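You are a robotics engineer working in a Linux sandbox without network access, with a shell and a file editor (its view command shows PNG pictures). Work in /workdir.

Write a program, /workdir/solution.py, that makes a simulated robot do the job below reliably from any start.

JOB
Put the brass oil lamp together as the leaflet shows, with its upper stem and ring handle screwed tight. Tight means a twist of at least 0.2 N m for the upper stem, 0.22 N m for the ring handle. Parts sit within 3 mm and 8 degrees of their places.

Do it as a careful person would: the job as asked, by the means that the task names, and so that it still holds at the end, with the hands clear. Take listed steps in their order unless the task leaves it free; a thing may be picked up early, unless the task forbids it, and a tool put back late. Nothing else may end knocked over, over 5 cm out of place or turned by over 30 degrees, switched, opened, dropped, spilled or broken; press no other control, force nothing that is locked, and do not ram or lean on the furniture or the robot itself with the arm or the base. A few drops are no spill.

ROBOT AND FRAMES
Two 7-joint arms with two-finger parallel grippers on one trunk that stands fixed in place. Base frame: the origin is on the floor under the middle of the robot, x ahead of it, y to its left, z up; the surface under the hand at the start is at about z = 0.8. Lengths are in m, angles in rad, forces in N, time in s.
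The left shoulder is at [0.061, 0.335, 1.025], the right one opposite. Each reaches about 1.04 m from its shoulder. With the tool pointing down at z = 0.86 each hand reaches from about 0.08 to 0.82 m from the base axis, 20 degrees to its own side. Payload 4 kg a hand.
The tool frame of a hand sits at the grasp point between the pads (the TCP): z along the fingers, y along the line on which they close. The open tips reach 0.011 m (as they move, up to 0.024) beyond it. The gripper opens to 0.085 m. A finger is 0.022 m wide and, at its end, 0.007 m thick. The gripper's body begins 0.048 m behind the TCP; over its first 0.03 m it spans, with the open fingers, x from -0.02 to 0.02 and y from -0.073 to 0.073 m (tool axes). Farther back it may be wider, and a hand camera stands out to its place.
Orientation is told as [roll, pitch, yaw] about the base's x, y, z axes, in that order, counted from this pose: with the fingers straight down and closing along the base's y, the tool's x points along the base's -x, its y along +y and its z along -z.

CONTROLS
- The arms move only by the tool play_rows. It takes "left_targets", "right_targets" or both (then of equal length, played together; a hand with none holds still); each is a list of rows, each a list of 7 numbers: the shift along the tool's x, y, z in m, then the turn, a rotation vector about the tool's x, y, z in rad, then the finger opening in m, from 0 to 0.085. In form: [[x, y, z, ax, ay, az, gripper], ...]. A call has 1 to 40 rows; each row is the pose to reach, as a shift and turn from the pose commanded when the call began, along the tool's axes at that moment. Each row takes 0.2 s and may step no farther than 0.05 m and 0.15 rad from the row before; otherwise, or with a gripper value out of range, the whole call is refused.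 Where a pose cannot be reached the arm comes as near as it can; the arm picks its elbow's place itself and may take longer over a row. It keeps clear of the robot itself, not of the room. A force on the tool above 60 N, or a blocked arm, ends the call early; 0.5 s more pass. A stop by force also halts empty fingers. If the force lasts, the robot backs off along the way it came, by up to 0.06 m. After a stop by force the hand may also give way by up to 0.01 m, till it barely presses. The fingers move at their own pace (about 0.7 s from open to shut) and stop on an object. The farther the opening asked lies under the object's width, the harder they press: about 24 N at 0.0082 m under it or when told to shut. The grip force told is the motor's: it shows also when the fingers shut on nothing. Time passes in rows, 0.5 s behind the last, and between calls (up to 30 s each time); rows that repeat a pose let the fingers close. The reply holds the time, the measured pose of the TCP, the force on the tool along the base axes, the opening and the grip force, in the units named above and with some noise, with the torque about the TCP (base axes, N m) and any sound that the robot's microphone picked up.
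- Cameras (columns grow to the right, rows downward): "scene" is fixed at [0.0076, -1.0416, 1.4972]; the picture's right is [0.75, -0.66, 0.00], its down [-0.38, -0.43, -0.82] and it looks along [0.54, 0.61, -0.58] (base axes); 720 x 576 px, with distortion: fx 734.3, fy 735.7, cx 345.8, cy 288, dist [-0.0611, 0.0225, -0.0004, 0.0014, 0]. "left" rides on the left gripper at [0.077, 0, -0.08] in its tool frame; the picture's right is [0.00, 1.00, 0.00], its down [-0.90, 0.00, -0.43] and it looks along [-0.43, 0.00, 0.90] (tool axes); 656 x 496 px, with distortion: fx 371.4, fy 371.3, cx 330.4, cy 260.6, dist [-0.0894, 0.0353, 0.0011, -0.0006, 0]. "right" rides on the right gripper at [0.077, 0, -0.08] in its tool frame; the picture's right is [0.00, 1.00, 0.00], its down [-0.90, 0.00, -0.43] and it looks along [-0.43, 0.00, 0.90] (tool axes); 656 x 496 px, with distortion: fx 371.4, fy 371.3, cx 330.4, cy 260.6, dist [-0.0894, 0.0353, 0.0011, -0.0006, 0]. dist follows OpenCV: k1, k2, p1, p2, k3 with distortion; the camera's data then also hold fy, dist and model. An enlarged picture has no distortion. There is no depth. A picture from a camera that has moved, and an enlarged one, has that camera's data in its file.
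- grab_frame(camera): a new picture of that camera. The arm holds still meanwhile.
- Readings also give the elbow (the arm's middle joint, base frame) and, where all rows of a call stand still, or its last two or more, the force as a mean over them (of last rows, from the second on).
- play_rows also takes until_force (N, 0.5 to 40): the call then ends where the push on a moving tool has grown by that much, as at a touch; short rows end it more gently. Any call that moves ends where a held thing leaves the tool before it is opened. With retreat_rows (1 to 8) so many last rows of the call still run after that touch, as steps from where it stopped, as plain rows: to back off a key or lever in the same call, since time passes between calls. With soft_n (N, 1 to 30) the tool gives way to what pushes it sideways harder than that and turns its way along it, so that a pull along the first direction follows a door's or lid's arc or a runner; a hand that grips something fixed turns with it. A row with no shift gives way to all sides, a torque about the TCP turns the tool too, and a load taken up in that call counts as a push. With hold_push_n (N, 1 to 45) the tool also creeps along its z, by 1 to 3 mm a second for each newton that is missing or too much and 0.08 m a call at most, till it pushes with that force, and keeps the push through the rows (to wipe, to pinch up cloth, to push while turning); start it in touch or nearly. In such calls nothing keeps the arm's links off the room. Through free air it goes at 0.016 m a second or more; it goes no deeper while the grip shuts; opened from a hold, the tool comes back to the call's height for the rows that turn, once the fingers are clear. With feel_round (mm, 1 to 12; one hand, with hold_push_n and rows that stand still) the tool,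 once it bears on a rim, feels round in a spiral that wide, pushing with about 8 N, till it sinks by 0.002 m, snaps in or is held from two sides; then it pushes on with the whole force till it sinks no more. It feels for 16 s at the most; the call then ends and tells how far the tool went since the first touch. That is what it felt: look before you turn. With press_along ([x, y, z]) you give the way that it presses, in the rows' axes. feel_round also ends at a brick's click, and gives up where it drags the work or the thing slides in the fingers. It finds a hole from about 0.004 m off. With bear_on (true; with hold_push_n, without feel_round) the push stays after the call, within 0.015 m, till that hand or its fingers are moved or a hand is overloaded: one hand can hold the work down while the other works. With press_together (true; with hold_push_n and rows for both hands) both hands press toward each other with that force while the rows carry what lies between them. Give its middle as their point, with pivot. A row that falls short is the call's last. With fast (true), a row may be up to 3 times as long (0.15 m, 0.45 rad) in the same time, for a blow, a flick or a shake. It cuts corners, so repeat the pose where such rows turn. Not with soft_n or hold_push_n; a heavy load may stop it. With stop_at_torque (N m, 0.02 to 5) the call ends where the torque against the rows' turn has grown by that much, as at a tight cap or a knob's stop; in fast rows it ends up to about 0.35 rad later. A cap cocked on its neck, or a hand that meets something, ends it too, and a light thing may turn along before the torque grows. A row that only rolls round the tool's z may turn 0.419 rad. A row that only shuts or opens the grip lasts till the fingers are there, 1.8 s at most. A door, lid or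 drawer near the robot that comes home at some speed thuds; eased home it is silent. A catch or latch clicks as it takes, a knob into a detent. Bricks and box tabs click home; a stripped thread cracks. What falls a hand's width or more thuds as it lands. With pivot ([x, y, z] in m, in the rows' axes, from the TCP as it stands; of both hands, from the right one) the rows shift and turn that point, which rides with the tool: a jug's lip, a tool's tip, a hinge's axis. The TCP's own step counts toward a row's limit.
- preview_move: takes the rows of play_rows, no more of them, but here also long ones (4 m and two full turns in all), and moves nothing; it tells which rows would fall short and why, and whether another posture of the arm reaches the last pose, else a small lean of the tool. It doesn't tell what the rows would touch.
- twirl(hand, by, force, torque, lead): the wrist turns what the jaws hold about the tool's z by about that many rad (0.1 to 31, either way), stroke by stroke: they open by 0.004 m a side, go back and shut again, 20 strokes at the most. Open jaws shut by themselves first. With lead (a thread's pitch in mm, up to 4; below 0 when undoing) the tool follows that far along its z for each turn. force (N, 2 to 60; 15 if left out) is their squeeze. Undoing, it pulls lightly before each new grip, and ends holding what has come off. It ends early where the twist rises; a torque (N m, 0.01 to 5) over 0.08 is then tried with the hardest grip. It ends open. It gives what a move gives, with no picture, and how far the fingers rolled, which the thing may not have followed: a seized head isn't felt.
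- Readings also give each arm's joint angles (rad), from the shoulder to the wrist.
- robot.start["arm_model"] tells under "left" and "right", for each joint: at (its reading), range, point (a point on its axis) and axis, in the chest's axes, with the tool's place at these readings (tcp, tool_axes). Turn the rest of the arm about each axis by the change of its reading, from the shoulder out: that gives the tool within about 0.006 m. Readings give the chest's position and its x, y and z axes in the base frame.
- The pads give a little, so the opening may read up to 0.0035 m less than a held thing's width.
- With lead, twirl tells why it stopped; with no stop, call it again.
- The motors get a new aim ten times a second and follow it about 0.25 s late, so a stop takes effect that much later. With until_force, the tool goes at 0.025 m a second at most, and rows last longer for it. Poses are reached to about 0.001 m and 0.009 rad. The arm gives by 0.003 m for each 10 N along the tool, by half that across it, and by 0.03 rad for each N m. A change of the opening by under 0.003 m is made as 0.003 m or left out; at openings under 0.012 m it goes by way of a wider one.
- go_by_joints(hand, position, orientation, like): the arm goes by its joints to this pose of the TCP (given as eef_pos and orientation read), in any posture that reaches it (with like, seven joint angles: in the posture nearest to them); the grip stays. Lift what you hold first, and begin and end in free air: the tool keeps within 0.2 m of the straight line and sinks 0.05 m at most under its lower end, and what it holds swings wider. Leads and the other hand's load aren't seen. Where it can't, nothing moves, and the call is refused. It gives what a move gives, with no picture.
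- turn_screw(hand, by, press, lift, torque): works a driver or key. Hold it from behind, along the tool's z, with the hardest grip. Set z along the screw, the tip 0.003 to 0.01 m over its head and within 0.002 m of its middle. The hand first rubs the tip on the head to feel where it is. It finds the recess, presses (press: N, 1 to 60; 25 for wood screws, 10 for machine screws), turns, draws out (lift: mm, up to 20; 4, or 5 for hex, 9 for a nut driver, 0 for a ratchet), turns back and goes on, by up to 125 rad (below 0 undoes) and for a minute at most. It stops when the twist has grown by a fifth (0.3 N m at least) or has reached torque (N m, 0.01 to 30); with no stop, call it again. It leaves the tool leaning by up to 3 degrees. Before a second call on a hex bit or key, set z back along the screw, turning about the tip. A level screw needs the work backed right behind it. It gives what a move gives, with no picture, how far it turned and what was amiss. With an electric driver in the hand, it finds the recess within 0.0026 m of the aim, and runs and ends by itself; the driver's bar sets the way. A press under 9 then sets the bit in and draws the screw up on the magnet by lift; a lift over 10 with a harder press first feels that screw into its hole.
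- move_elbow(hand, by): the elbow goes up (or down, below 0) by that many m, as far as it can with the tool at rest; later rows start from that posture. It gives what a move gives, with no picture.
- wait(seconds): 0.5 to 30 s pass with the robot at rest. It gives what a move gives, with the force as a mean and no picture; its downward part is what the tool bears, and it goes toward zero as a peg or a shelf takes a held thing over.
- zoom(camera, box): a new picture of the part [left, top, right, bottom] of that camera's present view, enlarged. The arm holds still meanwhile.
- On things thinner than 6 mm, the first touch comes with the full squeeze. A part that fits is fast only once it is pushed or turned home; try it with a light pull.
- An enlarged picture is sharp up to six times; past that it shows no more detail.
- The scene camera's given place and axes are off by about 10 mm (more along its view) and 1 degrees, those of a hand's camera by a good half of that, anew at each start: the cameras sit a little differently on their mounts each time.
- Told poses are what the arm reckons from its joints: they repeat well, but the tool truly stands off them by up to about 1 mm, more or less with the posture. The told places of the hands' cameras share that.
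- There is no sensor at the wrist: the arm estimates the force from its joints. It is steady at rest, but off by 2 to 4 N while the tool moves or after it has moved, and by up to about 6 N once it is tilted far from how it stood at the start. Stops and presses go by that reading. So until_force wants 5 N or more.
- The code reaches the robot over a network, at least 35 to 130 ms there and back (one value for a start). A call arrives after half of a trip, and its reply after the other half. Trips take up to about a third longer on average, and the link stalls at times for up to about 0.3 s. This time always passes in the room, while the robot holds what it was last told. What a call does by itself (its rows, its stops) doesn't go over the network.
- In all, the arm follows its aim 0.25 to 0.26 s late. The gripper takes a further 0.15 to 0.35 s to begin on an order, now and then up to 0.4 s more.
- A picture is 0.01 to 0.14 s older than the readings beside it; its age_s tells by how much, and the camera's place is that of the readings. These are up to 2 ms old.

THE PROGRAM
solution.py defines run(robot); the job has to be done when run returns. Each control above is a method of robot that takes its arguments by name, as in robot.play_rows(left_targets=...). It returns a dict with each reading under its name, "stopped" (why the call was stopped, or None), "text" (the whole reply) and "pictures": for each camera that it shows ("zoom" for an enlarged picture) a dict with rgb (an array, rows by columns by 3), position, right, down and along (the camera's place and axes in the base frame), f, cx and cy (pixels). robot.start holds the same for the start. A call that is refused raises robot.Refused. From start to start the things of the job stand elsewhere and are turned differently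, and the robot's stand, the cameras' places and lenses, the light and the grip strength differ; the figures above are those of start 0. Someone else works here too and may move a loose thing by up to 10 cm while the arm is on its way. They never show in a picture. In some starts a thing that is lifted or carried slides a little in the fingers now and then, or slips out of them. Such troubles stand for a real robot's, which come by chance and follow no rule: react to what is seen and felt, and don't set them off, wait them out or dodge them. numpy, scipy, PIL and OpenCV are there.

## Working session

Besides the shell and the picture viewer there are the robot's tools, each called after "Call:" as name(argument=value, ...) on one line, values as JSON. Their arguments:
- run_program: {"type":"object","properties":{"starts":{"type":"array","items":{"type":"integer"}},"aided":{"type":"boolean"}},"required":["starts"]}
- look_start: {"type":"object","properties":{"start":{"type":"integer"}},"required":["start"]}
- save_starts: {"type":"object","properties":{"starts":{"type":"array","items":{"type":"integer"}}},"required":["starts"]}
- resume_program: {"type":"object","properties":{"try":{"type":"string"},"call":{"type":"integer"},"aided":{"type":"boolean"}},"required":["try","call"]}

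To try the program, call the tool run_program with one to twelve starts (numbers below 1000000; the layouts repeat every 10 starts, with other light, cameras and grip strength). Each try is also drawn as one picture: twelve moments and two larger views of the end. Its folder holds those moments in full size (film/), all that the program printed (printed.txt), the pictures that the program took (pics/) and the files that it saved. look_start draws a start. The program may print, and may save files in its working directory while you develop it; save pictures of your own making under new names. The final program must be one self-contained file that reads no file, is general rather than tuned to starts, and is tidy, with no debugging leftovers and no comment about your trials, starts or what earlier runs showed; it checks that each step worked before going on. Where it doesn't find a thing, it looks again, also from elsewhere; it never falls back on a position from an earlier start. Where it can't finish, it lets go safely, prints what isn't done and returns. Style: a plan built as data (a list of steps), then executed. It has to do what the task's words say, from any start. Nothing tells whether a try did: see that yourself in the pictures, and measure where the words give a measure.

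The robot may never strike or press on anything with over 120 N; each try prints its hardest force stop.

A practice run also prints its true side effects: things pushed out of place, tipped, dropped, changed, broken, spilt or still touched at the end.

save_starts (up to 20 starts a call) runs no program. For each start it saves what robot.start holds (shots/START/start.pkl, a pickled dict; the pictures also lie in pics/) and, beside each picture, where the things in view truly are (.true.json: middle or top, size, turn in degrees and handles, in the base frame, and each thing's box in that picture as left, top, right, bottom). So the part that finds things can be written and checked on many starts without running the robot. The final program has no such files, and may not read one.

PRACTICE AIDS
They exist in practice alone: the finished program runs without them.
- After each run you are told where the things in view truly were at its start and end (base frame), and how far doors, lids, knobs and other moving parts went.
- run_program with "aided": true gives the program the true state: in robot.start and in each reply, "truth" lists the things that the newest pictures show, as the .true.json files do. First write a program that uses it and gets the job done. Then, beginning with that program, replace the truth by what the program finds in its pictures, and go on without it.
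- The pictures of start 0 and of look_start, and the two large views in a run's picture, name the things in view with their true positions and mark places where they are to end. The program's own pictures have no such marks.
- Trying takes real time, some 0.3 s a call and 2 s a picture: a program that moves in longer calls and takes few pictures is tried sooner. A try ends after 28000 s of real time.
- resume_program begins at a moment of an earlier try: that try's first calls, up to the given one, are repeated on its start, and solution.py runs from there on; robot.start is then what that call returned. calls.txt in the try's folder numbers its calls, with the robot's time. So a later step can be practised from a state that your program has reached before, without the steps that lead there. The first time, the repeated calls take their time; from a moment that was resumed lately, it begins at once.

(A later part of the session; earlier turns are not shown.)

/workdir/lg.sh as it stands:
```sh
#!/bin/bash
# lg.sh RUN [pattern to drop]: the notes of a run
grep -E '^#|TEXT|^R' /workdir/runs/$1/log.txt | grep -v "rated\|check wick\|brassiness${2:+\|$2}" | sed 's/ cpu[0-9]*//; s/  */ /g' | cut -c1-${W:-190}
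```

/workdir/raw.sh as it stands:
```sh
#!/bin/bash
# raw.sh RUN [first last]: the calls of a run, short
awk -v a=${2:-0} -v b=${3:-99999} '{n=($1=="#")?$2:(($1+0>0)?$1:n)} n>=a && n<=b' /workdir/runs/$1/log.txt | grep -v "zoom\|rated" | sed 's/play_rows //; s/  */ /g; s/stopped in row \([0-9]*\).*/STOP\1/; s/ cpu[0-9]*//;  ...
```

```bash
cd /workdir && ./lg.sh 048_start69 | grep -n "" | awk '/upper stem|ring|bar|wring|screw|steady|SETBACK|TEXT/' | head -120
```

```text
1:# 74 sites 17 (lamp foot oil font drip pan shade bar lamp shade lamp shade font lid upper stem ring handle baluster brass bead fluted collar wick holder wick holder wick holder wick holder)
36:# 232 SETBACK mount the brass bead the brass bead slipped out of the fingers
114:# 458 plan upper stem 24 1 right 5.03 w8 | tilt 23 az 89 camz 0.38 open 26 c 1.51 | tilt 115 az 45 camz 0.91 open 26 c 1.39
115:# 463 pick upper stem right [0.82] [280.] [-2.44 -1.1 -0.07] -0.01
117:# 476 sight upper stem [0.48 0.79] [-0.14 -0.06 0.99] [-0.02 0.16 0.13] lamp [0.03 0.92] [17. 36.] [ 0.18 -0.05 0.06] -0.00
123:# 484 check upper stem [0.73 0.75] [293. 293.] [-0.65 0.42 -0.18] [-0.32 -0.01 -1.08]
125:# 484 screw left 0.17 [ 0.29 0.68 -0.43 0.95 0.27 1.56 -0.38]
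126:# 496 pick upper stem left [0.75 0.75] [235. 201.] [ 0.2 -0.69 0.45] 0.00
127:# 498 steady (1.03 [ 0.16 0.99 -0. ] 0.04)
129:# 511 wring 3.14 0.25 False 2.97 twist -0.09 [561.38 68.76] 4.70 4.21 26.80 19.3
130:# 516 wring 3.14 0.25 True 0.31 twist 0.00 [561.38 68.76] 4.60 4.15 26.40 18.1
131:# 521 wring 3.14 0.25 False 3.13 twist -0.03 [561.33 68.71] 4.20 3.53 25.30 14.6
132:# 524 wring 3.14 0.25 False 3.09 twist 0.03 [561.68 68.51] 4.00 2.91 25.50 19.0
133:# 529 wring 3.14 0.25 False 2.41 twist -0.01 [561.48 68.56] 2.00 2.43 25.30 19.0
134:# 534 wring 3.14 0.25 False 3.06 twist 0.05 [561.63 68.71] 1.70 1.82 25.30 19.5
135:# 539 wring 3.14 0.25 True 1.07 twist 0.01 [561.63 68.71] 1.60 1.61 25.50 18.9
136:# 544 wring 3.14 0.25 False 3.14 twist -0.04 [561.28 68.51] 0.80 0.99 25.30 18.9
137:# 547 wring 3.14 0.25 False 3.01 twist -0.04 [561.48 68.31] 0.60 0.39 25.50 19.6
138:# 552 wring 3.14 0.25 True 0.44 twist -0.03 [561.48 68.31] 0.10 0.30 25.50 19.3
139:# 555 wring 0.60 0.25 False 0.60 twist 0.02 [561.48 68.31] 0.10 0.18 25.50 40.0
140:# 560 wring 3.14 0.25 True 1.15 twist -0.04 [561.48 68.31] -0.10 -0.05 25.50 19.6
141:# 563 wring 0.60 0.25 True 0.23 twist -0.03 [561.48 68.31] -0.10 -0.09 25.30 40.1
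142:# 566 wring 0.60 0.42 True 0.22 twist -0.08 [561.48 68.31] -0.10 -0.14 25.30 39.6
148:# 571 check upper stem [0.5 0.72] [242. 239.] [-0.41 -0.04 -0.09] [ 0.16 -0.44 -0.57]
151:# 571 plan shade bar 2 1 None
152:# 571 plan shade bar 2 4 None
153:# 571 plan shade bar 1 4 right 3.03 w20 | tilt 41 az 47 camz 0.65 open 38 c 0.35 | tilt 41 az 66 camz 0.65 open 38 c 1.11
154:# 579 pick shade bar right [0.73] [443.] [-2.33 0.9 0.02] -0.28
156:# 588 sites 2 (shade bar)
157:# 600 plan shade bar 2 1 left 2.52 w20 | tilt 25 az -75 camz 0.42 open 38 c 0.52 | tilt 25 az -28 camz 0.42 open 38 c 0.76
158:# 608 pick shade bar left [0.84] [520.] [-0.69 0.18 -0.13] -0.28
160:# 618 sight shade bar [0.77 0.69] [-0.1 0.47 0.34] [-0.65 0.16 -0.3 ] lamp [0.71 0.71] [117. 293.] [ 0.28 -0.69 0.03] -0.00
166:# 627 check upper stem [0.7 0.66] [ 86. 248.] [ 0.14 -0.25 0.1 ] [-0. -0. 0.]
167:# 627 check shade bar [0.72 0.66] [481. 465.] [-0.41 0.3 -0.53] [-0. -0. -0.34]
178:# 655 check upper stem [0.71 0.64] [220. 162.] [ 0.17 -0.02 -0.28] [ 0. -0. 0.]
179:# 655 check shade bar [0.82 0.83] [399. 303.] [-0.26 -0.06 0.61] [ 0. 0. -0.05]
182:# 655 plan ring handle 2 1 None
183:# 655 plan ring handle 2 4 right 6.94 w22 | tilt 26 az -96 camz -0.44 open 40 c 0.34 | tilt 26 az -86 camz -0.44 open 40 c 6.11
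184:# 655 plan ring handle 1 4 right 6.94 w22 | tilt 26 az -96 camz -0.44 open 40 c 0.34 | tilt 26 az -86 camz -0.44 open 40 c 6.11
185:# 661 pick ring handle right [0.92] [239.] [-2.37 -0.43 -0.09] 0.27
187:# 665 SETBACK mount the ring handle the ring handle slipped out of the fingers
189:# 709 sites 2 (ring handle)
190:# 721 plan ring handle 2 1 None
191:# 721 plan ring handle 2 4 right 6.29 w22 | tilt 5 az 136 camz 0.06 open 40 c 0.13 | tilt 4 az 61 camz 0.07 open 40 c 5.46
192:# 721 plan ring handle 1 4 right 6.29 w22 | tilt 5 az 136 camz 0.06 open 40 c 0.13 | tilt 4 az 61 camz 0.07 open 40 c 5.46
193:# 725 pick ring handle right [0.96] [252.] [-1.09 0.35 -0.15] 0.09
195:# 735 sites 1 (ring handle)
196:# 745 plan ring handle 2 1 None
197:# 745 plan ring handle 2 4 right 3.81 w38 | tilt 37 az -106 camz -0.59 open 56 c 1.36 | tilt 65 az -45 camz 0.91 open 56 c 0.46
198:# 749 pick ring handle right [0.91] [233.] [-1.57 -0.88 -0.16] -0.06
201:# 761 sites 1 (ring handle)
202:# 773 plan ring handle 2 1 right 0.39 w6 | tilt 25 az 43 camz 0.42 open 24 c 0.22 | tilt 25 az 60 camz 0.42 open 24 c 0.09
203:# 777 pick ring handle right [0.84] [133.] [-1.05 0.58 0. ] -0.31
205:# 787 sight ring handle [0.37 0.9 ] [-0.29 -0.05 1.32] [-0.38 0.56 -0.57] lamp [0.67 0.81] [43. 32.] [-0.55 1.18 0.16] -0.00
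211:# 796 check upper stem [0.75 nan] [193. 0.] [-0.01 0.03 -0.16] [0. 0. 0.]
212:# 796 check shade bar [0.81 0.67] [400. 469.] [-0. 0.03 0.09] [-0. -0. 0.04]
213:# 796 check ring handle [0.84 0.7 ] [243. 142.] [-0.23 0.41 0.12] [-0.55 0. -0.22]
215:# 796 screw left 0.58 [ 0.35 0.7 -0.4 0.62 0.27 1.85 -1.64]
216:# 805 pick ring handle left [0.83 0.87] [146. 169.] [0.34 0.42 0.23] 0.15
217:# 810 wring 3.14 0.27 False 3.14 twist 0.05 [561.43 69.16] 4.56 5.33 6.80 37.2
218:# 815 wring 3.14 0.27 True 0.66 twist -0.03 [561.43 69.16] 5.16 5.20 6.80 19.1
219:# 818 wring 3.14 0.27 False 3.14 twist 0.04 [561.53 69.06] 4.66 4.58 6.80 36.9
220:# 823 wring 3.14 0.27 False 3.14 twist -0.07 [561.28 69.06] 4.06 3.95 6.80 36.9
221:# 828 wring 3.14 0.27 False 3.14 twist -0.03 [561.48 69.01] 3.36 3.33 6.80 37.8
222:# 833 wring 3.14 0.27 False 3.14 twist -0.11 [561.53 69.11] 3.16 2.70 6.80 37.5
223:# 838 wring 3.14 0.27 False 3.14 twist -0.04 [561.48 69.06] 2.66 2.08 6.80 37.0
224:# 843 wring 3.14 0.27 True 2.89 twist 0.10 [561.53 68.96] 1.56 1.51 6.80 37.4
225:# 848 wring 3.14 0.27 True 2.94 twist -0.05 [561.43 69.06] 1.06 0.92 6.80 37.5
226:# 851 wring 0.60 0.27 True 0.13 twist -0.09 [561.43 69.06] 1.26 0.89 6.40 40.1
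227:# 854 wring 0.60 0.38 True 0.31 twist -0.03 [561.43 69.06] 1.26 0.83 6.80 39.6
231:# 857 shoved shade bar [ 0.01 -0.02 -0.16] -27.48
234:# 857 check upper stem [0.7 0.74] [133. 191.] [ 0.02 -0.01 0.17] [-0. -0. 0.]
235:# 857 check shade bar [0.83 0.71] [478. 432.] [ 0.08 0.36 -0.19] [-0. -0. -0.]
236:# 857 check ring handle [0.72 0.74] [144. 213.] [-0.24 -0.01 -0.66] [-0.25 0.27 -0.17]
247:# 886 check upper stem [0.78 0.65] [117. 77.] [-0.18 -0.07 -0.07] [-0. 0. -0.]
248:# 886 check shade bar [0.67 0.74] [144. 326.] [ 0.08 -0.08 0.23] [ 0. -0. -0.12]
257: TEXT the right tool went since the first touch: [0.0015, -0.0019, -0.0131]
261:# 912 check upper stem [0.77 0.77] [118. 101.] [ 0.08 0.02 -0.07] [ 0. -0. -0.]
262:# 912 check shade bar [0.66 0.66] [142. 280.] [-0.04 0.02 -0.09] [-0. -0. 0.1]
268:# 918 check upper stem [0.77 0.74] [117. 191.] [-0.01 -0.06 -0.05] [-0. -0. 0.]
269:# 918 check shade bar [0.67 0.77] [142. 385.] [ 0.37 -0.08 -0.16] [-0. -0. 0.23]
270:# 918 check ring handle [0.56 0.74] [123. 216.] [-0.34 -0.26 -0.73] [-1.33 0.7 -0.09]
```

```bash
cd /workdir && cat src/x_dev.py; cat runs/048_start69/printed.txt | tail -30
```

```text
# ================================================================ development only
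import pickle, time, os, sys, glob
np.seterr(all='ignore')
np.set_printoptions(precision=2, suppress=True, linewidth=200)
def keep(view, tag, **more):
    d = {k: v for k, v in view.__dict__.items() if k not in ("layers", "brass")}
    d["rgb"] = cv2.imencode(".png", view.rgb)[1]
    with open("views.pkl", "ab") as f:
        pickle.dump((tag, d, dict(more, call=Recorder.count)), f)
    return view
def _fmt(w):
    if isinstance(w, (float, np.floating)): return "%.2f" % w
    if isinstance(w, (list, tuple)): return "(" + " ".join(map(_fmt, w)) + ")"
    return str(w)
def note(*words):
    with open("log.txt", "a") as f:
        print("#", Recorder.count, "cpu%.0f" % time.process_time(), *map(_fmt, words), file=f)
class Recorder:
    count = 0
    def __init__(self, robot):
        self.robot, self.Refused, self.start = robot, robot.Refused, robot.start
    def __getattr__(self, control):
        def call(**a):
            hand = a.get("hand") or a.get("camera") or ("left" if "left_targets" in a else "right")
            rows = a.get(hand + "_targets")
            opts = {k: (np.round(v, 3).tolist() if not isinstance(v, (str, bool)) else v) for k, v in a.items() if "targets" not in k and k not in ("hand", "camera", "like", "orientation")}
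            what = f"{control} {hand[0]} " + (f"n{len(rows)} {np.array(rows[-1]) * (1000, 1000, 1000, 57.3, 57.3, 57.3, 1000)} " if rows else "") + str(opts or "")
            try:
                r = getattr(self.robot, control)(**a)
            except self.robot.Refused as e:
                print("R", what, "REFUSED", e, file=open("log.txt", "a")); raise
            Recorder.count += 1
            with open("log.txt", "a") as f:
                if hand + "_eef_pos" in r:
                    g = lambda n: np.array(r[f"{hand}_{n}"])
                    print(Recorder.count, "t%.0f" % r["time"], what, "->", g("eef_pos") * 1000, "F", g("force").round(1), "M", g("moment"), "gap %.1f/%.0f" % (g("finger_gap") * 1000, g("finger_force")), (r["stopped"] or "").replace("the force on the tool changed by as much as was asked", "TOUCH").replace("; the commanded pose now lies on the row's line, as far along as the tool got", ""), file=f)
                    known = ("time:", "left_", "right_", "chest", "truth", "left joints allow", "right joints allow", "stopped in row")
                    rest = [l for l in r["text"].split("\n") if l.strip() and not l.startswith(known)]
                    if rest: print("    TEXT", " | ".join(rest)[:600], file=f)
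                else:
                    print(Recorder.count, what, file=f)
            return r
        return call
class _P(pickle.Pickler):
    def persistent_id(self, o):
        if isinstance(o, Kind): return ("kind", o.name)
        if isinstance(o, Recorder): return ("robot",)
        if isinstance(o, Step): return ("step", PLAN.index(o))
        if isinstance(o, type) and o.__module__ == Kind.__module__: return ("class", o.__name__)
    def reducer_override(self, o):
        if type(o).__module__ == Kind.__module__ and not isinstance(o, type) and not callable(o):
            return (object.__new__, (type(o),), {k: v for k, v in o.__dict__.items() if k not in ("layers", "brass", "pictures")})
        return NotImplemented
def checkpoint(name, state):
    note("CHECKPOINT", name)
    with open(f"state_{Recorder.count:04d}_{name}.pkl", "wb") as f:
        _P(f).dump(state)
def restore(path, robot):
    class U(pickle.Unpickler):
        def persistent_load(self, p):
            return robot if p[0] == "robot" else PLAN[p[1]] if p[0] == "step" else globals()[p[1]] if p[0] == "class" else next(k for k in KINDS if k.name == p[1])
    Recorder.count = int(os.path.basename(path).split("_")[1])
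    out = U(open(path, "rb")).load()
    out[0].__dict__.setdefault("tried", [])
    for a in out[1].values(): a.__dict__.setdefault("trail", []), a.__dict__.setdefault("shunned", [])
    return out
def describe(transfer):
    def one(st):
        z = st.tool[:3, 2]
        return 'tilt %.0f az %.0f camz %.2f open %.0f c %.2f' % (np.degrees(np.arccos(np.clip(-z[2], -1, 1))), np.degrees(np.arctan2(z[1], z[0])), st.tool[2, 0], st.opening * 1000, st.cost)
    return transfer and '%s %.2f w%.0f | %s | %s' % (transfer.arm.hand, transfer.cost, transfer.width * 1000, one(transfer.pick), one(transfer.place))
def upgrade(bench, arms):
    """old pickles"""
    bench.done = {}
    for a in arms.values(): a.stance = a.origin = None
    for t in bench.things: t.host, t.lost = None, False
    for step in PLAN:
        c = [t for t in bench.things if t.kind is step.kind and getattr(t, "mounted", False)]
        if c and step.action is mount:
            t = min(c, key=lambda t: np.linalg.norm(t.T[:3, 3] - apply(bench.part(step.host).T, np.array(step.seat) * MM)))
            t.host = bench.part(step.host); bench.done[step] = t
            if t.kind is WICK: t.T = t.host.T @ pose(p=np.array(step.seat) * MM)
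        elif c: bench.done[step] = c[0]
    return bench, arms
def spy(arm):
    """aided runs: the true turns of the lamp's parts"""
    if "truth" in arm.readings or getattr(spy, "on", False):
        arm.other.zoom(arm.T[:3, 3] - 0.05 * UP, 0.12)
        note("TRUE", *["%s %.0f z%.0f" % (t["name"].split()[-1], t["yaw"], t["centre"][2] * 1000) for t in arm.readings["truth"] if t["name"].split()[-1] in ("foot", "font", "stem", "bar", "handle", "lid", "holder")])
Setback (mount the brass bead): the brass bead slipped out of the fingers
Setback (mount the ring handle): the ring handle slipped out of the fingers
The lamp is together.
```

```bash
cd /workdir && W=170 ./raw.sh 048_start69 805 857 | grep -v "^#"; for s in 60 61 62 65; do echo == $s; ./lg.sh 048_start$s | grep "wring\|shoved\|screw\|steady" | tail -13; done
```

```text
806 t1412 l n1 [-0.07 -0.05 -1.07 0.22 0.12 -0.13 54. ] -> [ 561.5 68.7 1128.5] F [-1.6 -0.9 1.2] M [-0.12 -0.28 0.08] gap 53.9/0 
807 t1414 l n10 [-0.2 0.14 45.33 -0.29 0. -0.07 54. ] {'until_force': 12} -> [ 560.7 68.8 1083.6] F [ 0.3 -1. 3.5] M [ 0.15 -0.06 0.24] gap 53.9/0 
808 t1416 l n1 [g3.4] -> [ 561.4 68.7 1082.8] F [ 2.7 -1.7 2.8] M [ 0.05 -0.09 0.27] gap 6.4/37 
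809 t1426 l n40 [ 0. 0. 0. 0. 0. 180.01 3.4 ] {0.27} -> [ 561.1 68.5 1082.2] F [ 2.8 -2.8 2.3] M [-0.04 -0.12 0.23] gap 6.8/37 
810 t1427 l n1 [g54.] -> [ 561.1 68.5 1083.2] F [-0.6 0. 0.7] M [-0.12 -0.23 0.18] gap 53.7/0 
811 t1430 l n8 [ 0. 0. 0. 0. 0. -180.01 54. ] -> [ 560.7 68.1 1083.3] F [ 0. -0.5 0.7] M [0.04 0.06 0.2 ] gap 53.7/0 
812 t1431 l n1 [ 0.71 0.23 0.33 0. 0. 0. 54. ] -> [ 561.3 69. 1083.2] F [-0.5 -0.9 1.5] M [0.03 0.03 0.19] gap 53.7/0 
813 t1433 l n1 [g3.4] -> [ 561.6 68.8 1083. ] F [-0.1 -1.2 1.6] M [0.03 0.09 0.21] gap 6.8/19 
814 t1437 l n40 [ 0. 0. 0. 0. 0. 180.01 3.4 ] {0.27} -> [ 561.7 68.6 1082.8] F [ 1.1 -0.1 2.3] M [-0.13 -0.09 0.38] gap 6.8/19 STOP9
815 t1438 l n1 [g54.] -> [ 561.6 68.6 1082.7] F [0.1 0.4 2.3] M [-0.13 -0.11 0.41] gap 53.7/0 
816 t1440 l n1 [g3.4] -> [ 561.6 68.5 1082.7] F [0. 0.4 2.5] M [-0.13 -0.14 0.43] gap 6.8/37 
817 t1449 l n40 [ 0. 0. 0. 0. 0. 180.01 3.4 ] {0.27} -> [ 561.1 68.5 1082.3] F [-2. -4.7 1.1] M [ 0.34 -0.14 0.43] gap 6.8/37 
818 t1450 l n1 [g54.] -> [ 561.5 69.2 1082.9] F [-0.6 -0.1 2.2] M [-0.02 -0.29 0.39] gap 54.3/0 
819 t1454 l n8 [ 0. 0. 0. 0. 0. -180.01 54. ] -> [ 561.6 68.9 1082.6] F [ 0.3 -0.5 2.7] M [-0.01 0.02 0.4 ] gap 54.3/0 
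820 t1455 l n1 [-0.39 0.27 0.38 0. 0. 0. 54. ] -> [ 561.4 68.6 1082.1] F [ 0. -0.2 2.8] M [0.01 0.03 0.35] gap 54.3/0 
821 t1456 l n1 [g3.4] -> [ 561.3 68.6 1082.3] F [ 0.3 -0.5 2.8] M [0.05 0.06 0.37] gap 6.8/37 
822 t1466 l n40 [ 0. 0. 0. 0. 0. 180.01 3.4 ] {0.27} -> [ 560.9 68.4 1081.7] F [-1.8 -0.1 -0.2] M [-0.08 -0.28 0.3 ] gap 6.8/37 
823 t1468 l n1 [g54.] -> [ 561.4 68.5 1082.4] F [ 0.2 -0.4 2.2] M [-0.1 0.18 0.37] gap 53.9/0 
824 t1472 l n8 [ 0. 0. 0. 0. 0. -180.01 54. ] -> [ 561.4 68.2 1082.7] F [1. 0.2 1.2] M [-0.04 0.19 0.26] gap 53.9/0 
825 t1473 l n1 [-0.17 -0.4 1.1 0. 0. 0. 54. ] -> [ 561.4 68.1 1081.7] F [1.3 0.3 2.4] M [-0.03 0.2 0.37] gap 53.9/0 
826 t1474 l n1 [g3.4] -> [ 561.2 68.3 1081.7] F [-0.3 -2. 2.2] M [ 0.27 -0.16 0.34] gap 6.8/38 
827 t1485 l n40 [ 0. 0. 0. 0. 0. 180.01 3.4 ] {0.27} -> [ 561.4 68.6 1081. ] F [ 0.9 -1.1 1.9] M [0.01 0.02 0.29] gap 6.8/38 
828 t1486 l n1 [g54.] -> [ 561.4 68.7 1081. ] F [ 0.9 -0.9 1.9] M [-0.01 0. 0.32] gap 53.9/0 
829 t1490 l n8 [ 0. 0. 0. 0. 0. -180.01 54. ] -> [ 560.9 69. 1081. ] F [0.5 0. 2.2] M [-0.1 0.09 0.32] gap 53.9/0 
830 t1490 l n1 [ 0.15 0.66 0.03 0. 0. 0. 54. ] -> [ 561.8 68.2 1080.7] F [ 0.3 -0.9 1.4] M [ 0.1 -0.04 0.41] gap 53.9/0 
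831 t1492 l n1 [g3.4] -> [ 561.6 68.7 1081.4] F [-0.2 0. 2.4] M [ 0. -0.06 0.36] gap 6.8/37 
832 t1501 l n40 [ 0. 0. 0. 0. 0. 180.01 3.4 ] {0.27} -> [ 561.1 68.4 1080.8] F [-3.5 1.5 2.6] M [-0.29 -0.06 0.36] gap 6.8/38 
833 t1502 l n1 [g54.] -> [ 561.6 68.2 1081.2] F [ 0.1 -0.2 2.1] M [-0.17 0.16 0.47] gap 53.7/0 
834 t1506 l n8 [ 0. 0. 0. 0. 0. -180.01 54. ] -> [ 561.5 67.8 1081. ] F [-0.4 -1. 2. ] M [ 0. -0.01 0.34] gap 53.7/0 
835 t1507 l n1 [ 0.15 -0.75 0.65 0. 0. 0. 54. ] -> [ 560.7 68.9 1081. ] F [-0.2 0. 2. ] M [-0.03 -0.01 0.39] gap 53.7/0 
836 t1508 l n1 [g3.4] -> [ 561.2 68.3 1080.6] F [-1. -1.9 1.9] M [-0.02 0.05 0.43] gap 6.4/37 
837 t1517 l n40 [ 0. 0. 0. 0. 0. 180.01 3.4 ] {0.27} -> [ 561.4 68.7 1080.3] F [-0.3 -1.1 0. ] M [ 0.02 -0.07 0.28] gap 6.8/37 
838 t1518 l n1 [g54.] -> [ 561.4 68.7 1080.3] F [-0.6 -0.8 0. ] M [-0.01 -0.11 0.32] gap 53.9/0 
839 t1522 l n8 [ 0. 0. 0. 0. 0. -180.01 54. ] -> [ 561. 68.2 1080.7] F [-0.5 -0.8 1.2] M [-0.09 -0.06 0.35] gap 53.9/0 
840 t1523 l n1 [ 0.39 -0.16 0.98 0. 0. 0. 54. ] -> [ 561.7 68.9 1079.8] F [-1.1 -1.5 1.9] M [ 0.08 -0.11 0.32] gap 53.9/0 
841 t1525 l n1 [g3.4] -> [ 561.9 68.5 1079.8] F [-0.7 -1.7 1.8] M [ 0.06 -0.06 0.3 ] gap 6.4/38 
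842 t1535 l n40 [ 0. 0. 0. 0. 0. 180.01 3.4 ] {0.27} -> [ 560.8 68.3 1079.2] F [-0.5 -2.4 0.8] M [ 0.01 -0.06 0.46] gap 6.8/37 STOP39
843 t1536 l n1 [g54.] -> [ 560.5 68.1 1079.2] F [-0.8 -0.1 1.7] M [-0.03 -0.2 0.36] gap 53.9/0 
844 t1540 l n8 [ 0. 0. 0. 0. 0. -180.01 54. ] -> [ 560.5 68. 1079.5] F [ 0.4 -1.3 2.6] M [0.04 0.09 0.21] gap 53.9/0 
845 t1540 l n1 [ 0.92 0.2 0.36 0. 0. 0. 54. ] -> [ 561.6 68.6 1079.3] F [ 0.4 -1.4 1.4] M [ 0.06 -0.02 0.28] gap 53.9/0 
846 t1542 l n1 [g3.4] -> [ 561.5 68.6 1079.2] F [ 0.2 -1.1 1.6] M [ 0.06 -0.06 0.29] gap 6.4/37 
847 t1554 l n40 [ 0. 0. 0. 0. 0. 180.01 3.4 ] {0.27} -> [ 561. 68.4 1078.7] F [-0.5 -2.1 2.4] M [-0.01 -0.11 0.2 ] gap 6.8/38 STOP39
848 t1555 l n1 [g54.] -> [ 560.8 68.4 1078.9] F [ 1. -0.3 2.1] M [-0.1 -0.03 0.25] gap 53.9/0 
849 t1557 l n1 [g0.] -> [ 560.9 68.3 1078.9] F [ 1.2 -1.1 2.5] M [ 0. -0.1 0.24] gap 6.8/40 
850 t1559 l n20 [ 0. 0. 0. 0. 0. 34.38 0. ] {0.27} -> [ 560.9 68.3 1078.9] F [ 1.2 -1.1 2.2] M [0.16 0.13 0.3 ] gap 6.4/40 STOP6
851 t1560 l n1 [g54.] -> [ 560.8 68.2 1078.9] F [ 1.3 -1.4 2.2] M [0.16 0.14 0.39] gap 54.3/0 
852 t1562 l n1 [g0.] -> [ 560.8 68.2 1078.9] F [ 1.2 -1.4 2.3] M [0.16 0.13 0.39] gap 6.4/40 
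853 t1566 l n20 [ 0. 0. 0. 0. 0. 34.38 0. ] {0.38} -> [ 560.7 68.3 1078.9] F [0.9 0.1 2.3] M [-0.1 0.1 0.33] gap 6.8/40 STOP12
854 t1568 l n1 [g54.] -> [ 560.7 68.3 1078.9] F [ 0.8 -0.1 2.5] M [-0.08 0.1 0.36] gap 54.3/0 
855 t1569 l n4 [ 0.09 -0.22 -45. 0. 0. 0. 54. ] -> [ 560.8 68.8 1123.6] F [ 0.8 -2. 1. ] M [ 0.08 -0.11 0.36] gap 54.3/0 
== 60
# 972 screw right 0.34 [ 0.32 0.66 -0.42 0.7 0.26 1.82 -0.82]
# 983 wring 3.14 0.27 False 3.14 twist -0.12 [553.94 -80.36] 5.76 5.33 6.80 5.9
# 988 wring 3.14 0.27 False 3.14 twist 0.10 [554.19 -80.46] 4.36 4.71 6.80 8.0
# 993 wring 3.14 0.27 False 3.14 twist 0.14 [554.34 -80.61] 3.86 4.08 6.80 7.1
# 998 wring 3.14 0.27 False 3.14 twist 0.12 [554.44 -80.46] 3.66 3.46 6.80 4.6
# 1003 wring 3.14 0.27 True 0.48 twist -0.03 [554.44 -80.46] 3.36 3.36 6.50 5.7
# 1006 wring 3.14 0.27 False 3.14 twist 0.01 [554.29 -80.56] 2.86 2.74 6.80 5.2
# 1011 wring 3.14 0.27 False 3.14 twist 0.03 [554.34 -80.46] 2.86 2.11 6.80 5.1
# 1016 wring 3.14 0.27 False 3.14 twist 0.19 [554.39 -80.56] 1.76 1.49 6.80 3.3
# 1021 wring 3.14 0.27 True 2.70 twist 0.15 [554.14 -80.56] 0.76 0.95 7.70 7.8
# 1024 wring 0.60 0.27 True 0.07 twist 0.05 [554.14 -80.56] 0.66 0.94 6.80 21.9
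# 1027 wring 0.60 0.38 True 0.07 twist 0.07 [554.14 -80.56] 0.66 0.92 6.80 21.6
# 1030 shoved shade bar [-0.02 0.01 0. ] -6.52
== 61
# 666 wring 3.14 0.27 False 3.13 twist -0.11 [587.26 -36.88] 2.76 2.65 6.50 30.4
# 671 wring 3.14 0.27 False 3.13 twist 0.03 [587.46 -36.88] 1.96 2.03 6.50 31.2
# 676 wring 3.14 0.27 True 0.36 twist -0.03 [587.46 -36.88] 1.86 1.95 6.50 30.8
# 679 wring 3.14 0.27 False 2.79 twist 0.05 [587.56 -36.88] 1.26 1.40 6.50 30.5
# 684 wring 3.14 0.27 False 3.12 twist 0.02 [587.41 -36.68] 1.16 0.78 6.50 31.0
# 689 wring 3.14 0.27 True 2.55 twist -0.01 [587.06 -36.73] 0.36 0.27 6.50 30.5
# 692 wring 0.60 0.27 False 0.60 twist 0.03 [587.06 -36.73] 0.36 0.15 6.50 32.6
# 697 wring 3.14 0.27 True 0.78 twist 0.00 [587.06 -36.73] 0.26 -0.00 6.50 30.5
# 700 wring 0.60 0.27 False 0.60 twist 0.02 [587.06 -36.73] 0.16 -0.12 6.50 32.5
# 705 wring 3.14 0.27 True 1.90 twist -0.02 [587.06 -36.73] -0.74 -0.50 6.50 30.5
# 708 wring 0.60 0.27 True 0.28 twist -0.09 [587.06 -36.73] -0.84 -0.56 6.50 32.9
# 711 wring 0.60 0.38 True 0.18 twist -0.01 [587.06 -36.73] -0.94 -0.59 6.70 32.7
# 714 shoved shade bar [ 0.02 0.01 -0.13] -7.73
== 62
# 730 wring 3.14 0.27 False 3.14 twist 0.24 [591.86 -39.58] 2.89 2.82 6.80 26.6
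# 735 wring 3.14 0.27 False 3.14 twist -0.06 [591.81 -39.68] 2.29 2.20 6.80 26.2
# 740 wring 3.14 0.27 True 1.70 twist -0.02 [591.81 -39.68] 1.39 1.86 6.50 26.0
# 743 wring 3.14 0.27 False 2.68 twist -0.05 [591.86 -39.68] 1.29 1.33 6.80 26.1
# 748 wring 3.14 0.27 False 3.13 twist -0.04 [592.06 -39.58] 0.49 0.71 6.80 26.3
# 753 wring 3.14 0.27 True 1.03 twist 0.00 [592.06 -39.58] 0.79 0.50 6.50 25.3
# 756 wring 0.60 0.27 False 0.60 twist 0.00 [592.06 -39.58] 1.09 0.38 6.80 27.7
# 761 wring 3.14 0.27 True 2.70 twist 0.00 [591.91 -39.68] -0.31 -0.15 6.50 26.1
# 764 wring 0.60 0.27 False 0.59 twist 0.02 [591.91 -39.68] -0.11 -0.27 6.50 28.0
# 769 wring 3.14 0.27 False 3.14 twist 0.18 [591.86 -39.58] 0.29 -0.90 6.80 26.4
# 772 wring 0.60 0.27 True 0.18 twist -0.16 [591.86 -39.58] 0.59 -0.93 6.80 27.8
# 775 wring 0.60 0.38 True 0.03 twist -0.08 [591.86 -39.58] 0.49 -0.94 6.80 27.7
# 778 shoved shade bar [ 0.05 -0.02 0.21] -5.07
== 65
# 503 wring 0.60 0.42 True 0.28 twist -0.19 [560.11 96.28] -1.22 -0.91 25.50 34.2
# 588 screw left 0.51 [ 0.28 0.66 -0.42 0.71 0.26 1.81 -1.61]
# 601 wring 3.14 0.27 False 3.14 twist 0.01 [560.11 96.38] 3.42 3.90 6.30 31.0
# 606 wring 3.14 0.27 False 3.14 twist 0.01 [560.06 96.48] 3.52 3.27 6.30 31.7
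# 611 wring 3.14 0.27 False 3.14 twist 0.11 [560.16 96.58] 2.62 2.65 6.30 31.5
# 616 wring 3.14 0.27 False 3.14 twist -0.01 [559.96 96.43] 2.12 2.03 6.30 31.1
# 621 wring 3.14 0.27 False 3.14 twist -0.02 [559.96 96.43] 1.02 1.40 6.30 32.0
# 626 wring 3.14 0.27 False 3.14 twist 0.03 [560.06 96.48] 0.12 0.78 6.30 31.3
# 631 wring 3.14 0.27 False 3.14 twist 0.13 [560.01 96.53] 0.82 0.15 6.70 31.4
# 636 wring 3.14 0.27 False 3.14 twist 0.05 [560.01 96.48] 0.22 -0.47 6.70 31.4
# 639 wring 0.60 0.27 True 0.19 twist 0.06 [560.01 96.48] 0.42 -0.51 6.70 33.8
# 642 wring 0.60 0.38 True 0.07 twist 0.11 [560.01 96.48] 0.42 -0.52 6.70 33.3
# 645 shoved shade bar [-0.04 -0.07 -0.59] -4.77
```

```bash
cd /workdir && ./lg.sh 048_start64 "check\|slid \|over \|entry\|slide " | cut -c1-170 | awk 'NR>35' | head -120
```

```text
# 298 gripped 15.80 15.80 23.5
# 306 sight wick holder [0.82 0.82] [-0.17 0.11 0.48] [-0.22 0.47 -0.1 ] lamp [0.72 0.74] [355. 371.] [ 2.03 -0.18 -0.29] -0.03
# 315 CHECKPOINT s6
# 315 plan wick holder 24 1 left 2.44 w16 | tilt 9 az -95 camz 0.16 open 34 c 0.17 | tilt 15 az -90 camz 0.26 open 34 c 1.07
# 319 pick wick holder left [0.58] [88.] [0.93 0.56 0. ] -0.00
# 322 gripped 15.50 15.80 23.6
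# 330 sight wick holder [0.55 0.56] [-0.42 0.07 -0.77] [0.26 2.85 0.09] lamp [0.61 0.71] [326. 534.] [ 0.84 -0.79 0.23] 0.14
# 339 CHECKPOINT s7
# 339 plan wick holder 24 1 left 2.52 w16 | tilt 15 az -87 camz 0.26 open 34 c 0.33 | tilt 15 az -60 camz 0.26 open 34 c 0.99
# 344 pick wick holder left [0.73] [87.] [-0.07 0.44 0.01] -0.00
# 347 gripped 15.50 15.80 23.6
# 354 sight wick holder [0.88 0.8 ] [-0.95 0.06 0.85] [ 0.4 -0.4 0.12] lamp [0.58 0.86] [446. 168.] [ 0.97 -0.35 -0.26] 0.00
# 363 CHECKPOINT s8
# 363 plan font lid 24 1 right 1.28 w20 | tilt 0 az -77 camz 0.00 open 38 c 0.21 | tilt 0 az 98 camz 0.00 open 38 c 0.41
# 370 pick font lid right [0.92] [265.] [-2.07 -1.22 -0.02] 0.00
# 373 gripped 19.10 20.00 23.0
# 380 poor sight [0.66 0.7 ] [0.39 0.22]
# 380 sight font lid [0.74 0.75] [ 0.42 1.48 -0.6 ] [-1.23 -0.13 0.38] lamp [0.4 0.23] [40. 53.] [-0.61 -0.28 0.06] 0.00
# 383 poor sight [0.75 0.75] [0.31 0.33]
# 383 sight font lid [0.77 0.77] [-0.41 0.31 0.91] [0.56 0.01 0.12] lamp [0.3 0.33] [55. 34.] [ 0.15 -0.24 -0.05] 0.00
# 391 sight font lid [0.85 0.89] [-0.35 0.34 0.15] [ 0.4 0.32 -0.02] lamp [0.38 0.67] [31. 82.] [1.04 0.2 0.02] 0.00
# 399 sight font lid [0.82 0.84] [ 0.05 -0.06 0.26] [ 0.11 -0.05 -0.01] lamp [0.45 0.73] [43. 49.] [-0.1 0.54 0. ] 0.00
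# 407 sight font lid [0.82 0.83] [ 0.41 0.37 -0.64] [-0.24 -0. 0.04] lamp [0.42 0.7 ] [41. 49.] [ 0.26 -0.18 0.01] 0.00
# 415 sight font lid [0.82 0.84] [-0.05 -0.16 0.42] [ 0.26 0.05 -0.01] lamp [0.4 0.77] [43. 46.] [-0.05 0.12 -0.02] 0.00
# 423 sight font lid [0.76 0.75] [-0.06 0.14 2.73] [-0.23 0.59 -0.01] lamp [0.38 0.66] [40. 46.] [0.26 0.1 0.02] -0.00
# 426 sight font lid [0.81 0.77] [-0.35 0.03 0.52] [ 0.03 -0.13 -0.03] lamp [0.35 0.67] [40. 46.] [-0.33 -0.29 -0.04] -0.00
# 437 SETBACK mount the font lid the font lid could not be brought into its seat
# 437 CHECKPOINT trouble
# 437 plan font lid 24 1 right 1.65 w20 | tilt 35 az 70 camz 0.57 open 38 c 0.26 | tilt 35 az 30 camz 0.57 open 38 c 0.29
# 443 pick font lid right [0.91] [237.] [ 3.11 -0.35 0. ] -0.00
# 446 gripped 19.10 20.00 23.7
# 454 poor sight [0.33 0.77] [0.19 0.7 ]
# 454 sight font lid [0.69 0.74] [0.46 0.99 0.78] [-1.21 0.41 -0.25] lamp [0.18 0.7 ] [50. 56.] [ 0.54 -0.1 0.02] 0.00
# 462 poor sight [0.71 0.72] [0.15 0.69]
# 462 sight font lid [0.71 0.75] [-0.37 0.48 0.59] [ 0.03 -0.02 0.51] lamp [0.16 0.69] [49. 54.] [-0.09 -0.14 0.04] 0.00
# 470 poor sight [0.7 0.74] [0.18 0.57]
# 470 sight font lid [0.7 0.74] [-0.15 0.23 0.06] [ 0.08 -0.09 0.31] lamp [0.18 0.57] [52. 60.] [ 0.07 -0.18 -0.08] 0.00
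# 479 CHECKPOINT s9
# 479 plan upper stem 24 1 right 3.01 w26 | tilt 16 az 27 camz -0.12 open 44 c 1.02 | tilt 85 az 45 camz 1.00 open 44 c 0.86
# 485 pick upper stem right [0.81] [289.] [-2.26 -1.37 -0.11] 0.01
# 488 gripped 25.20 26.20 23.7
# 497 poor sight [0.42 0.28] [0.61 0.64]
# 497 sight upper stem [0.79 0.46] [0.35 1.18 3.15] [-2.18 -0.32 -0.53] lamp [0.63 0.35] [62. 36.] [-1.04 0.4 0.14] -0.00
# 500 sight upper stem [0.78 0.69] [ 0.4 0.02 -0.44] [-0.06 0.02 -0.07] lamp [0.6 0.91] [56. 36.] [0.2 0.36 0.04] 0.00
# 508 CHECKPOINT s10
# 508 screw right 0.28 [ 0.28 0.78 -0.39 0.75 0.27 1.65 -0.01]
# 516 pick upper stem right [0.73 0.71] [244. 200.] [-0.12 -1.37 -0.13] 0.00
# 518 steady (1.00 [ 0.26 -0.97 -0. ] 0.04)
# 523 pick oil font left [0.49] [391.] [-0.75 1.31 -0.09] 0.30
# 529 wring 3.14 0.25 False 2.62 twist 0.02 [608.75 -89.22] 4.92 4.60 25.60 16.7
# 534 wring 3.14 0.25 True 1.43 twist 0.05 [608.75 -89.22] 3.62 4.31 25.20 18.7
# 539 wring 3.14 0.25 False 3.13 twist -0.10 [608.95 -89.12] 2.62 3.69 25.20 18.4
# 544 wring 3.14 0.25 False 3.14 twist 0.01 [608.9 -89.07] 3.32 3.06 25.60 18.2
# 549 wring 3.14 0.25 True 2.55 twist -0.01 [608.9 -89.22] 2.22 2.56 25.60 18.2
# 552 wring 3.14 0.25 True 1.99 twist -0.03 [608.9 -89.22] 1.92 2.16 25.60 17.8
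# 557 wring 3.14 0.25 True 1.95 twist -0.02 [608.9 -89.22] 1.12 1.77 25.20 18.4
# 562 wring 3.14 0.25 False 3.13 twist 0.01 [608.75 -89.22] 0.42 1.15 25.60 18.5
# 567 wring 3.14 0.25 False 3.14 twist -0.16 [608.85 -89.12] 0.42 0.53 25.60 18.0
# 572 wring 3.14 0.25 True 2.21 twist -0.03 [608.85 -89.12] 0.02 0.09 25.60 17.9
# 575 wring 0.60 0.25 True 0.17 twist -0.11 [608.85 -89.12] 0.12 0.05 25.60 23.9
# 578 wring 0.60 0.42 True 0.39 twist -0.07 [608.85 -89.12] 0.12 -0.02 25.20 23.4
# 583 CHECKPOINT s11
# 583 slots right [0.02 0.02 0.16 0.82 0.02 0.02 0.82 0.16] (138.52 -131.48 -41.48 48.52)
# 583 plan shade bar 2 1 right 2.70 w20 | tilt 0 az 166 camz -0.00 open 38 c 0.48 | tilt 0 az 97 camz -0.00 open 38 c 1.03
# 591 pick shade bar right [0.78] [536.] [ 0.16 -2.89 -0.19] 0.10
# 594 gripped 20.90 20.00 24.2
# 601 sight shade bar [0.72 0.68] [0.4 1.85 0.79] [-1.41 -0.01 0.18] lamp [0.51 0.67] [130. 293.] [-0.85 -0.19 -0.01] -0.00
# 604 sight shade bar [0.76 0.7 ] [ 0.18 0.29 -0.21] [ 0.95 0.09 -0. ] lamp [0.54 0.69] [131. 293.] [0.12 0.28 0.03] -0.00
# 613 CHECKPOINT s12
# 613 plan fluted collar 8 1 right 1.61 w27 | tilt 10 az -125 camz 0.18 open 45 c 0.65 | tilt 10 az 23 camz 0.17 open 45 c 0.52
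# 618 pick fluted collar right [0.74] [201.] [-1.16 -1.42 0.01] 0.03
# 621 gripped 25.90 27.00 23.9
# 628 poor sight [0.33 0.51] [0.7 0.51]
# 628 sight fluted collar [0.37 0.49] [-0.83 0.32 -0.13] [-0.55 -1.15 -0.05] lamp [0.7 0.5] [143. 56.] [ 0.54 -0.7 -0.02] -0.00
# 634 SETBACK mount the fluted collar the fluted collar could not be brought into its seat
# 634 CHECKPOINT trouble
# 634 plan fluted collar 8 1 right 1.90 w29 | tilt 16 az -146 camz -0.27 open 47 c 0.66 | tilt 15 az -15 camz -0.26 open 47 c 0.67
# 638 pick fluted collar right [0.77] [153.] [ 1.7 -0.64 -0.01] -0.56
# 641 gripped 28.10 29.00 24.1
# 648 poor sight [0.4 0.51] [0.34 0.62]
# 648 sight fluted collar [0.4 0.51] [ 0.39 0.19 -0.17] [-0.31 2.12 -0.05] lamp [0.33 0.65] [68. 54.] [ 0.63 0.04 -0.27] 0.00
# 657 CHECKPOINT s13
# 657 plan ring handle 2 1 right 3.46 w22 | tilt 66 az -46 camz 0.92 open 40 c 0.40 | tilt 35 az 0 camz -0.57 open 40 c 0.90
# 665 pick ring handle right [0.89] [243.] [-1.15 -1.37 -0.26] 0.43
# 668 gripped 22.70 22.00 24.1
R go_by_joints r {'position': [0.671, 0.066, 1.343]} REFUSED it found no way there; nothing moved
# 677 poor sight [0.57 0.31] [0.51 0.68]
# 677 sight ring handle [0.64 0.47] [-3.9 0.19 1.62] [-0.17 -2.81 -0.16] lamp [0.63 0.66] [36. 32.] [-0.65 1.49 0.02] -0.00
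# 677 CHECKPOINT trouble
# 682 sight ring handle [0.65 0.46] [-0.19 0.26 0.44] [-0.08 0.69 -0.53] lamp [0.78 0.66] [39. 32.] [ 0.05 0.44 -0.31] -0.00
# 690 sight ring handle [0.73 0.49] [-0.04 -0.1 -0.32] [-0.13 0.16 0.4 ] lamp [0.78 0.66] [36. 32.] [ 0.05 -0.24 -0.21] -0.00
# 698 sight ring handle [0.73 0.45] [-0.3 0.13 -0.46] [-0.01 1.45 -0.14] lamp [0.72 0.66] [39. 32.] [-0.21 0.21 0.14] -0.00
# 707 CHECKPOINT s14
# 707 screw right 1.30 [ 0.42 0.88 -0.35 0.39 0.28 1.88 1.02]
# 714 pick ring handle right [0.49 0.43] [171. 162.] [ 1.29 -0.75 0.16] 0.07
# 717 SETBACK screw the ring handle the fingers have lost the part that they turn
# 717 CHECKPOINT trouble
# 719 screw right 1.22 [ 0.42 0.89 -0.35 0.38 0.28 1.89 1.02]
# 723 pick ring handle right [0.5 0.67] [168. 148.] [ 1.32 -1.33 -0.28] -9.83
# 728 wring 3.14 0.27 False 3.13 twist 0.05 [610.85 -90.07] 4.40 4.28 6.80 22.3
# 733 wring 3.14 0.27 True 0.42 twist -0.02 [610.85 -90.07] 3.80 4.19 6.50 22.2
# 736 wring 3.14 0.27 False 3.14 twist 0.02 [610.75 -89.77] 3.30 3.57 6.80 22.5
# 741 wring 3.14 0.27 False 3.12 twist -0.01 [610.6 -89.82] 2.70 2.95 6.80 22.8
# 746 wring 3.14 0.27 False 3.14 twist 0.11 [610.55 -89.97] 2.40 2.32 6.80 23.0
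# 751 wring 3.14 0.27 False 3.11 twist 0.04 [610.5 -89.92] 0.80 1.71 6.80 22.0
# 756 wring 3.14 0.27 True 1.64 twist -0.01 [610.5 -89.92] 1.50 1.38 6.50 22.5
# 759 wring 0.60 0.27 True 0.13 twist 0.00 [610.5 -89.92] 1.60 1.35 6.50 23.9
# 762 wring 0.60 0.38 False 0.60 twist 0.03 [610.5 -89.92] 1.50 1.24 6.80 24.2
# 765 wring 0.60 0.27 True 0.49 twist -0.03 [610.5 -89.92] 1.60 1.14 6.80 23.3
# 768 shoved oil font [-0.17 0.08 0.05] 2.85
# 768 shoved shade bar [0.16 0.03 0.13] 3.34
# 768 CHECKPOINT s15
# 768 plan lamp shade 2 1 right 0.78 w2 | tilt 15 az 90 camz 0.26 open 20 c 0.51 | tilt 15 az 52 camz 0.26 open 20 c 0.15
# 774 pick lamp shade right [0.49] [143.] [ 1.81 -0.43 0. ] 1.93
# 777 gripped 2.20 2.00 17.8
# 785 sight lamp shade [0.38 0.88] [-2.86 0.21 -0.94] [-0.29 0.39 -0.35] lamp [0.48 0.8 ] [271. 378.] [-0.13 -0.52 0.4 ] 0.19
# 788 sight lamp shade [0.39 0.88] [-0. 0.03 -0.18] [ 0. 0.07 -0.13] lamp [0.44 0.79] [274. 380.] [-0.03 0.02 0.22] -0.03
# 797 CHECKPOINT s16
# 797 plan lamp shade 2 1 right 0.41 w2 | tilt 35 az 90 camz 0.57 open 20 c 0.28 | tilt 35 az 51 camz 0.57 open 20 c 0.09
# 801 pick lamp shade right [0.47] [147.] [ 1.08 0.43 -0. ] 0.76
```

```bash
cd /workdir && ./lg.sh 048_start68 "slid \|over \|entry\|slide " | cut -c1-170 | awk '/CHECKPOINT s9/{p=1} p' | head -40; grep -n "TEXT" runs/048_start68/log.txt | head
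```

```text
# 382 CHECKPOINT s9
# 382 plan upper stem 24 1 right 1.13 w8 | tilt 15 az -33 camz -0.26 open 26 c 0.22 | tilt 50 az 75 camz 0.77 open 26 c 0.16
# 387 pick upper stem right [0.67] [209.] [-1.05 -0.15 -0.02] 0.25
# 390 gripped 8.10 7.60 21.7
R go_by_joints r {'position': [0.603, 0.107, 1.201]} REFUSED it found no way there; nothing moved
# 398 sight upper stem [0.49 0.72] [-1.06 0.12 2.06] [-0.46 -0.41 -0.42] lamp [0.68 0.89] [53. 36.] [-0.03 0.32 0.3 ] -0.00
# 401 sight upper stem [0.49 0.7 ] [-0.23 -0.03 0.1 ] [0.04 0.08 0.01] lamp [0.66 0.89] [50. 36.] [-0.11 0.24 0.03] -0.00
# 409 check lamp foot [ nan 0.94] [ 0. 54.] [ 0.23 0.18 -0.07] [ 0. -0. 0.]
# 409 check oil font [0.59 0.41] [523. 213.] [-0.43 -0.31 0.31] [-0. 0. -0.16]
# 409 check upper stem [0.73 0.52] [293. 209.] [-0.32 -0.11 -0.33] [-0.37 -0.15 0.21]
# 409 CHECKPOINT s10
# 409 screw left 0.19 [ 0.21 0.73 -0.41 0.84 0.27 1.61 -0.25]
# 418 pick upper stem left [0.76 0.73] [244. 202.] [ 0.2 -0.78 0.67] 0.00
# 420 steady (0.92 [ 0.3 0.94 -0.17] 0.04)
# 426 pick oil font right [0.48] [417.] [ 0.44 -0.67 -0.09] -0.11
 TEXT heard: thud, thud, thud, thud
# 432 wring 3.14 0.25 False 2.95 twist 0.08 [606.38 119.56] 6.14 6.16 26.80 20.9
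# 437 wring 3.14 0.25 False 2.57 twist 0.02 [606.13 119.71] 5.34 5.65 26.80 21.3
# 442 wring 3.14 0.25 False 3.14 twist 0.02 [606.33 119.66] 4.64 5.02 26.80 20.9
# 447 wring 3.14 0.25 False 3.13 twist 0.09 [606.18 119.71] 4.24 4.40 26.80 21.1
# 452 wring 3.14 0.25 False 3.14 twist 0.00 [606.18 119.71] 3.54 3.78 26.80 20.5
# 457 wring 3.14 0.25 False 3.13 twist 0.02 [606.23 119.61] 3.54 3.15 26.80 21.0
# 462 wring 3.14 0.25 False 3.13 twist -0.07 [606.33 119.86] 2.94 2.53 26.80 21.0
# 467 wring 3.14 0.25 False 3.13 twist 0.02 [606.18 119.96] 2.04 1.90 26.80 20.7
# 472 wring 3.14 0.25 True 1.49 twist -0.11 [606.18 119.96] 1.24 1.61 25.60 19.0
# 477 wring 3.14 0.25 False 3.14 twist -0.02 [606.23 119.36] 2.04 0.99 25.60 18.7
# 480 wring 3.14 0.25 True 0.96 twist 0.01 [606.23 119.36] 2.04 0.80 25.60 19.3
# 483 wring 0.60 0.25 True 0.00 twist 0.07 [606.23 119.36] 2.04 0.79 25.60 21.7
# 486 wring 0.60 0.42 False 0.60 twist 0.03 [606.23 119.36] 2.24 0.67 26.00 21.9
# 489 wring 0.60 0.25 True 0.14 twist 0.02 [606.23 119.36] 2.34 0.65 25.60 21.8
# 494 check lamp foot [0.98 0.84] [139. 95.] [ 0.24 0.04 -0.39] [ 0. -0. 0.]
# 494 check oil font [0.59 0.52] [437. 384.] [-0.34 0.01 0.53] [-0. 0. -1.88]
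# 494 check upper stem [0.76 0.55] [236. 280.] [-0.59 -0.87 0.39] [ 0.29 -0.31 0.51]
# 513 check oil font [0.65 0.63 0.54] [151. 361. 282.] [ 0.05 0.01 -0.33] [-0. -0. -0.]
# 513 check oil font [0.67 0.76 0.76] [141. 113. 32.] [ 0.02 -0. -0.16] [ 0. -0. -0.04]
# 513 SETBACK screw the upper stem not in its seat: wick holder, wick holder
# 513 CHECKPOINT trouble
# 551 sites 3 (wick holder wick holder)
# 566 sites 2 (wick holder)
# 581 sites 2 (wick holder)
588:    TEXT heard: thud, thud, thud, thud
```

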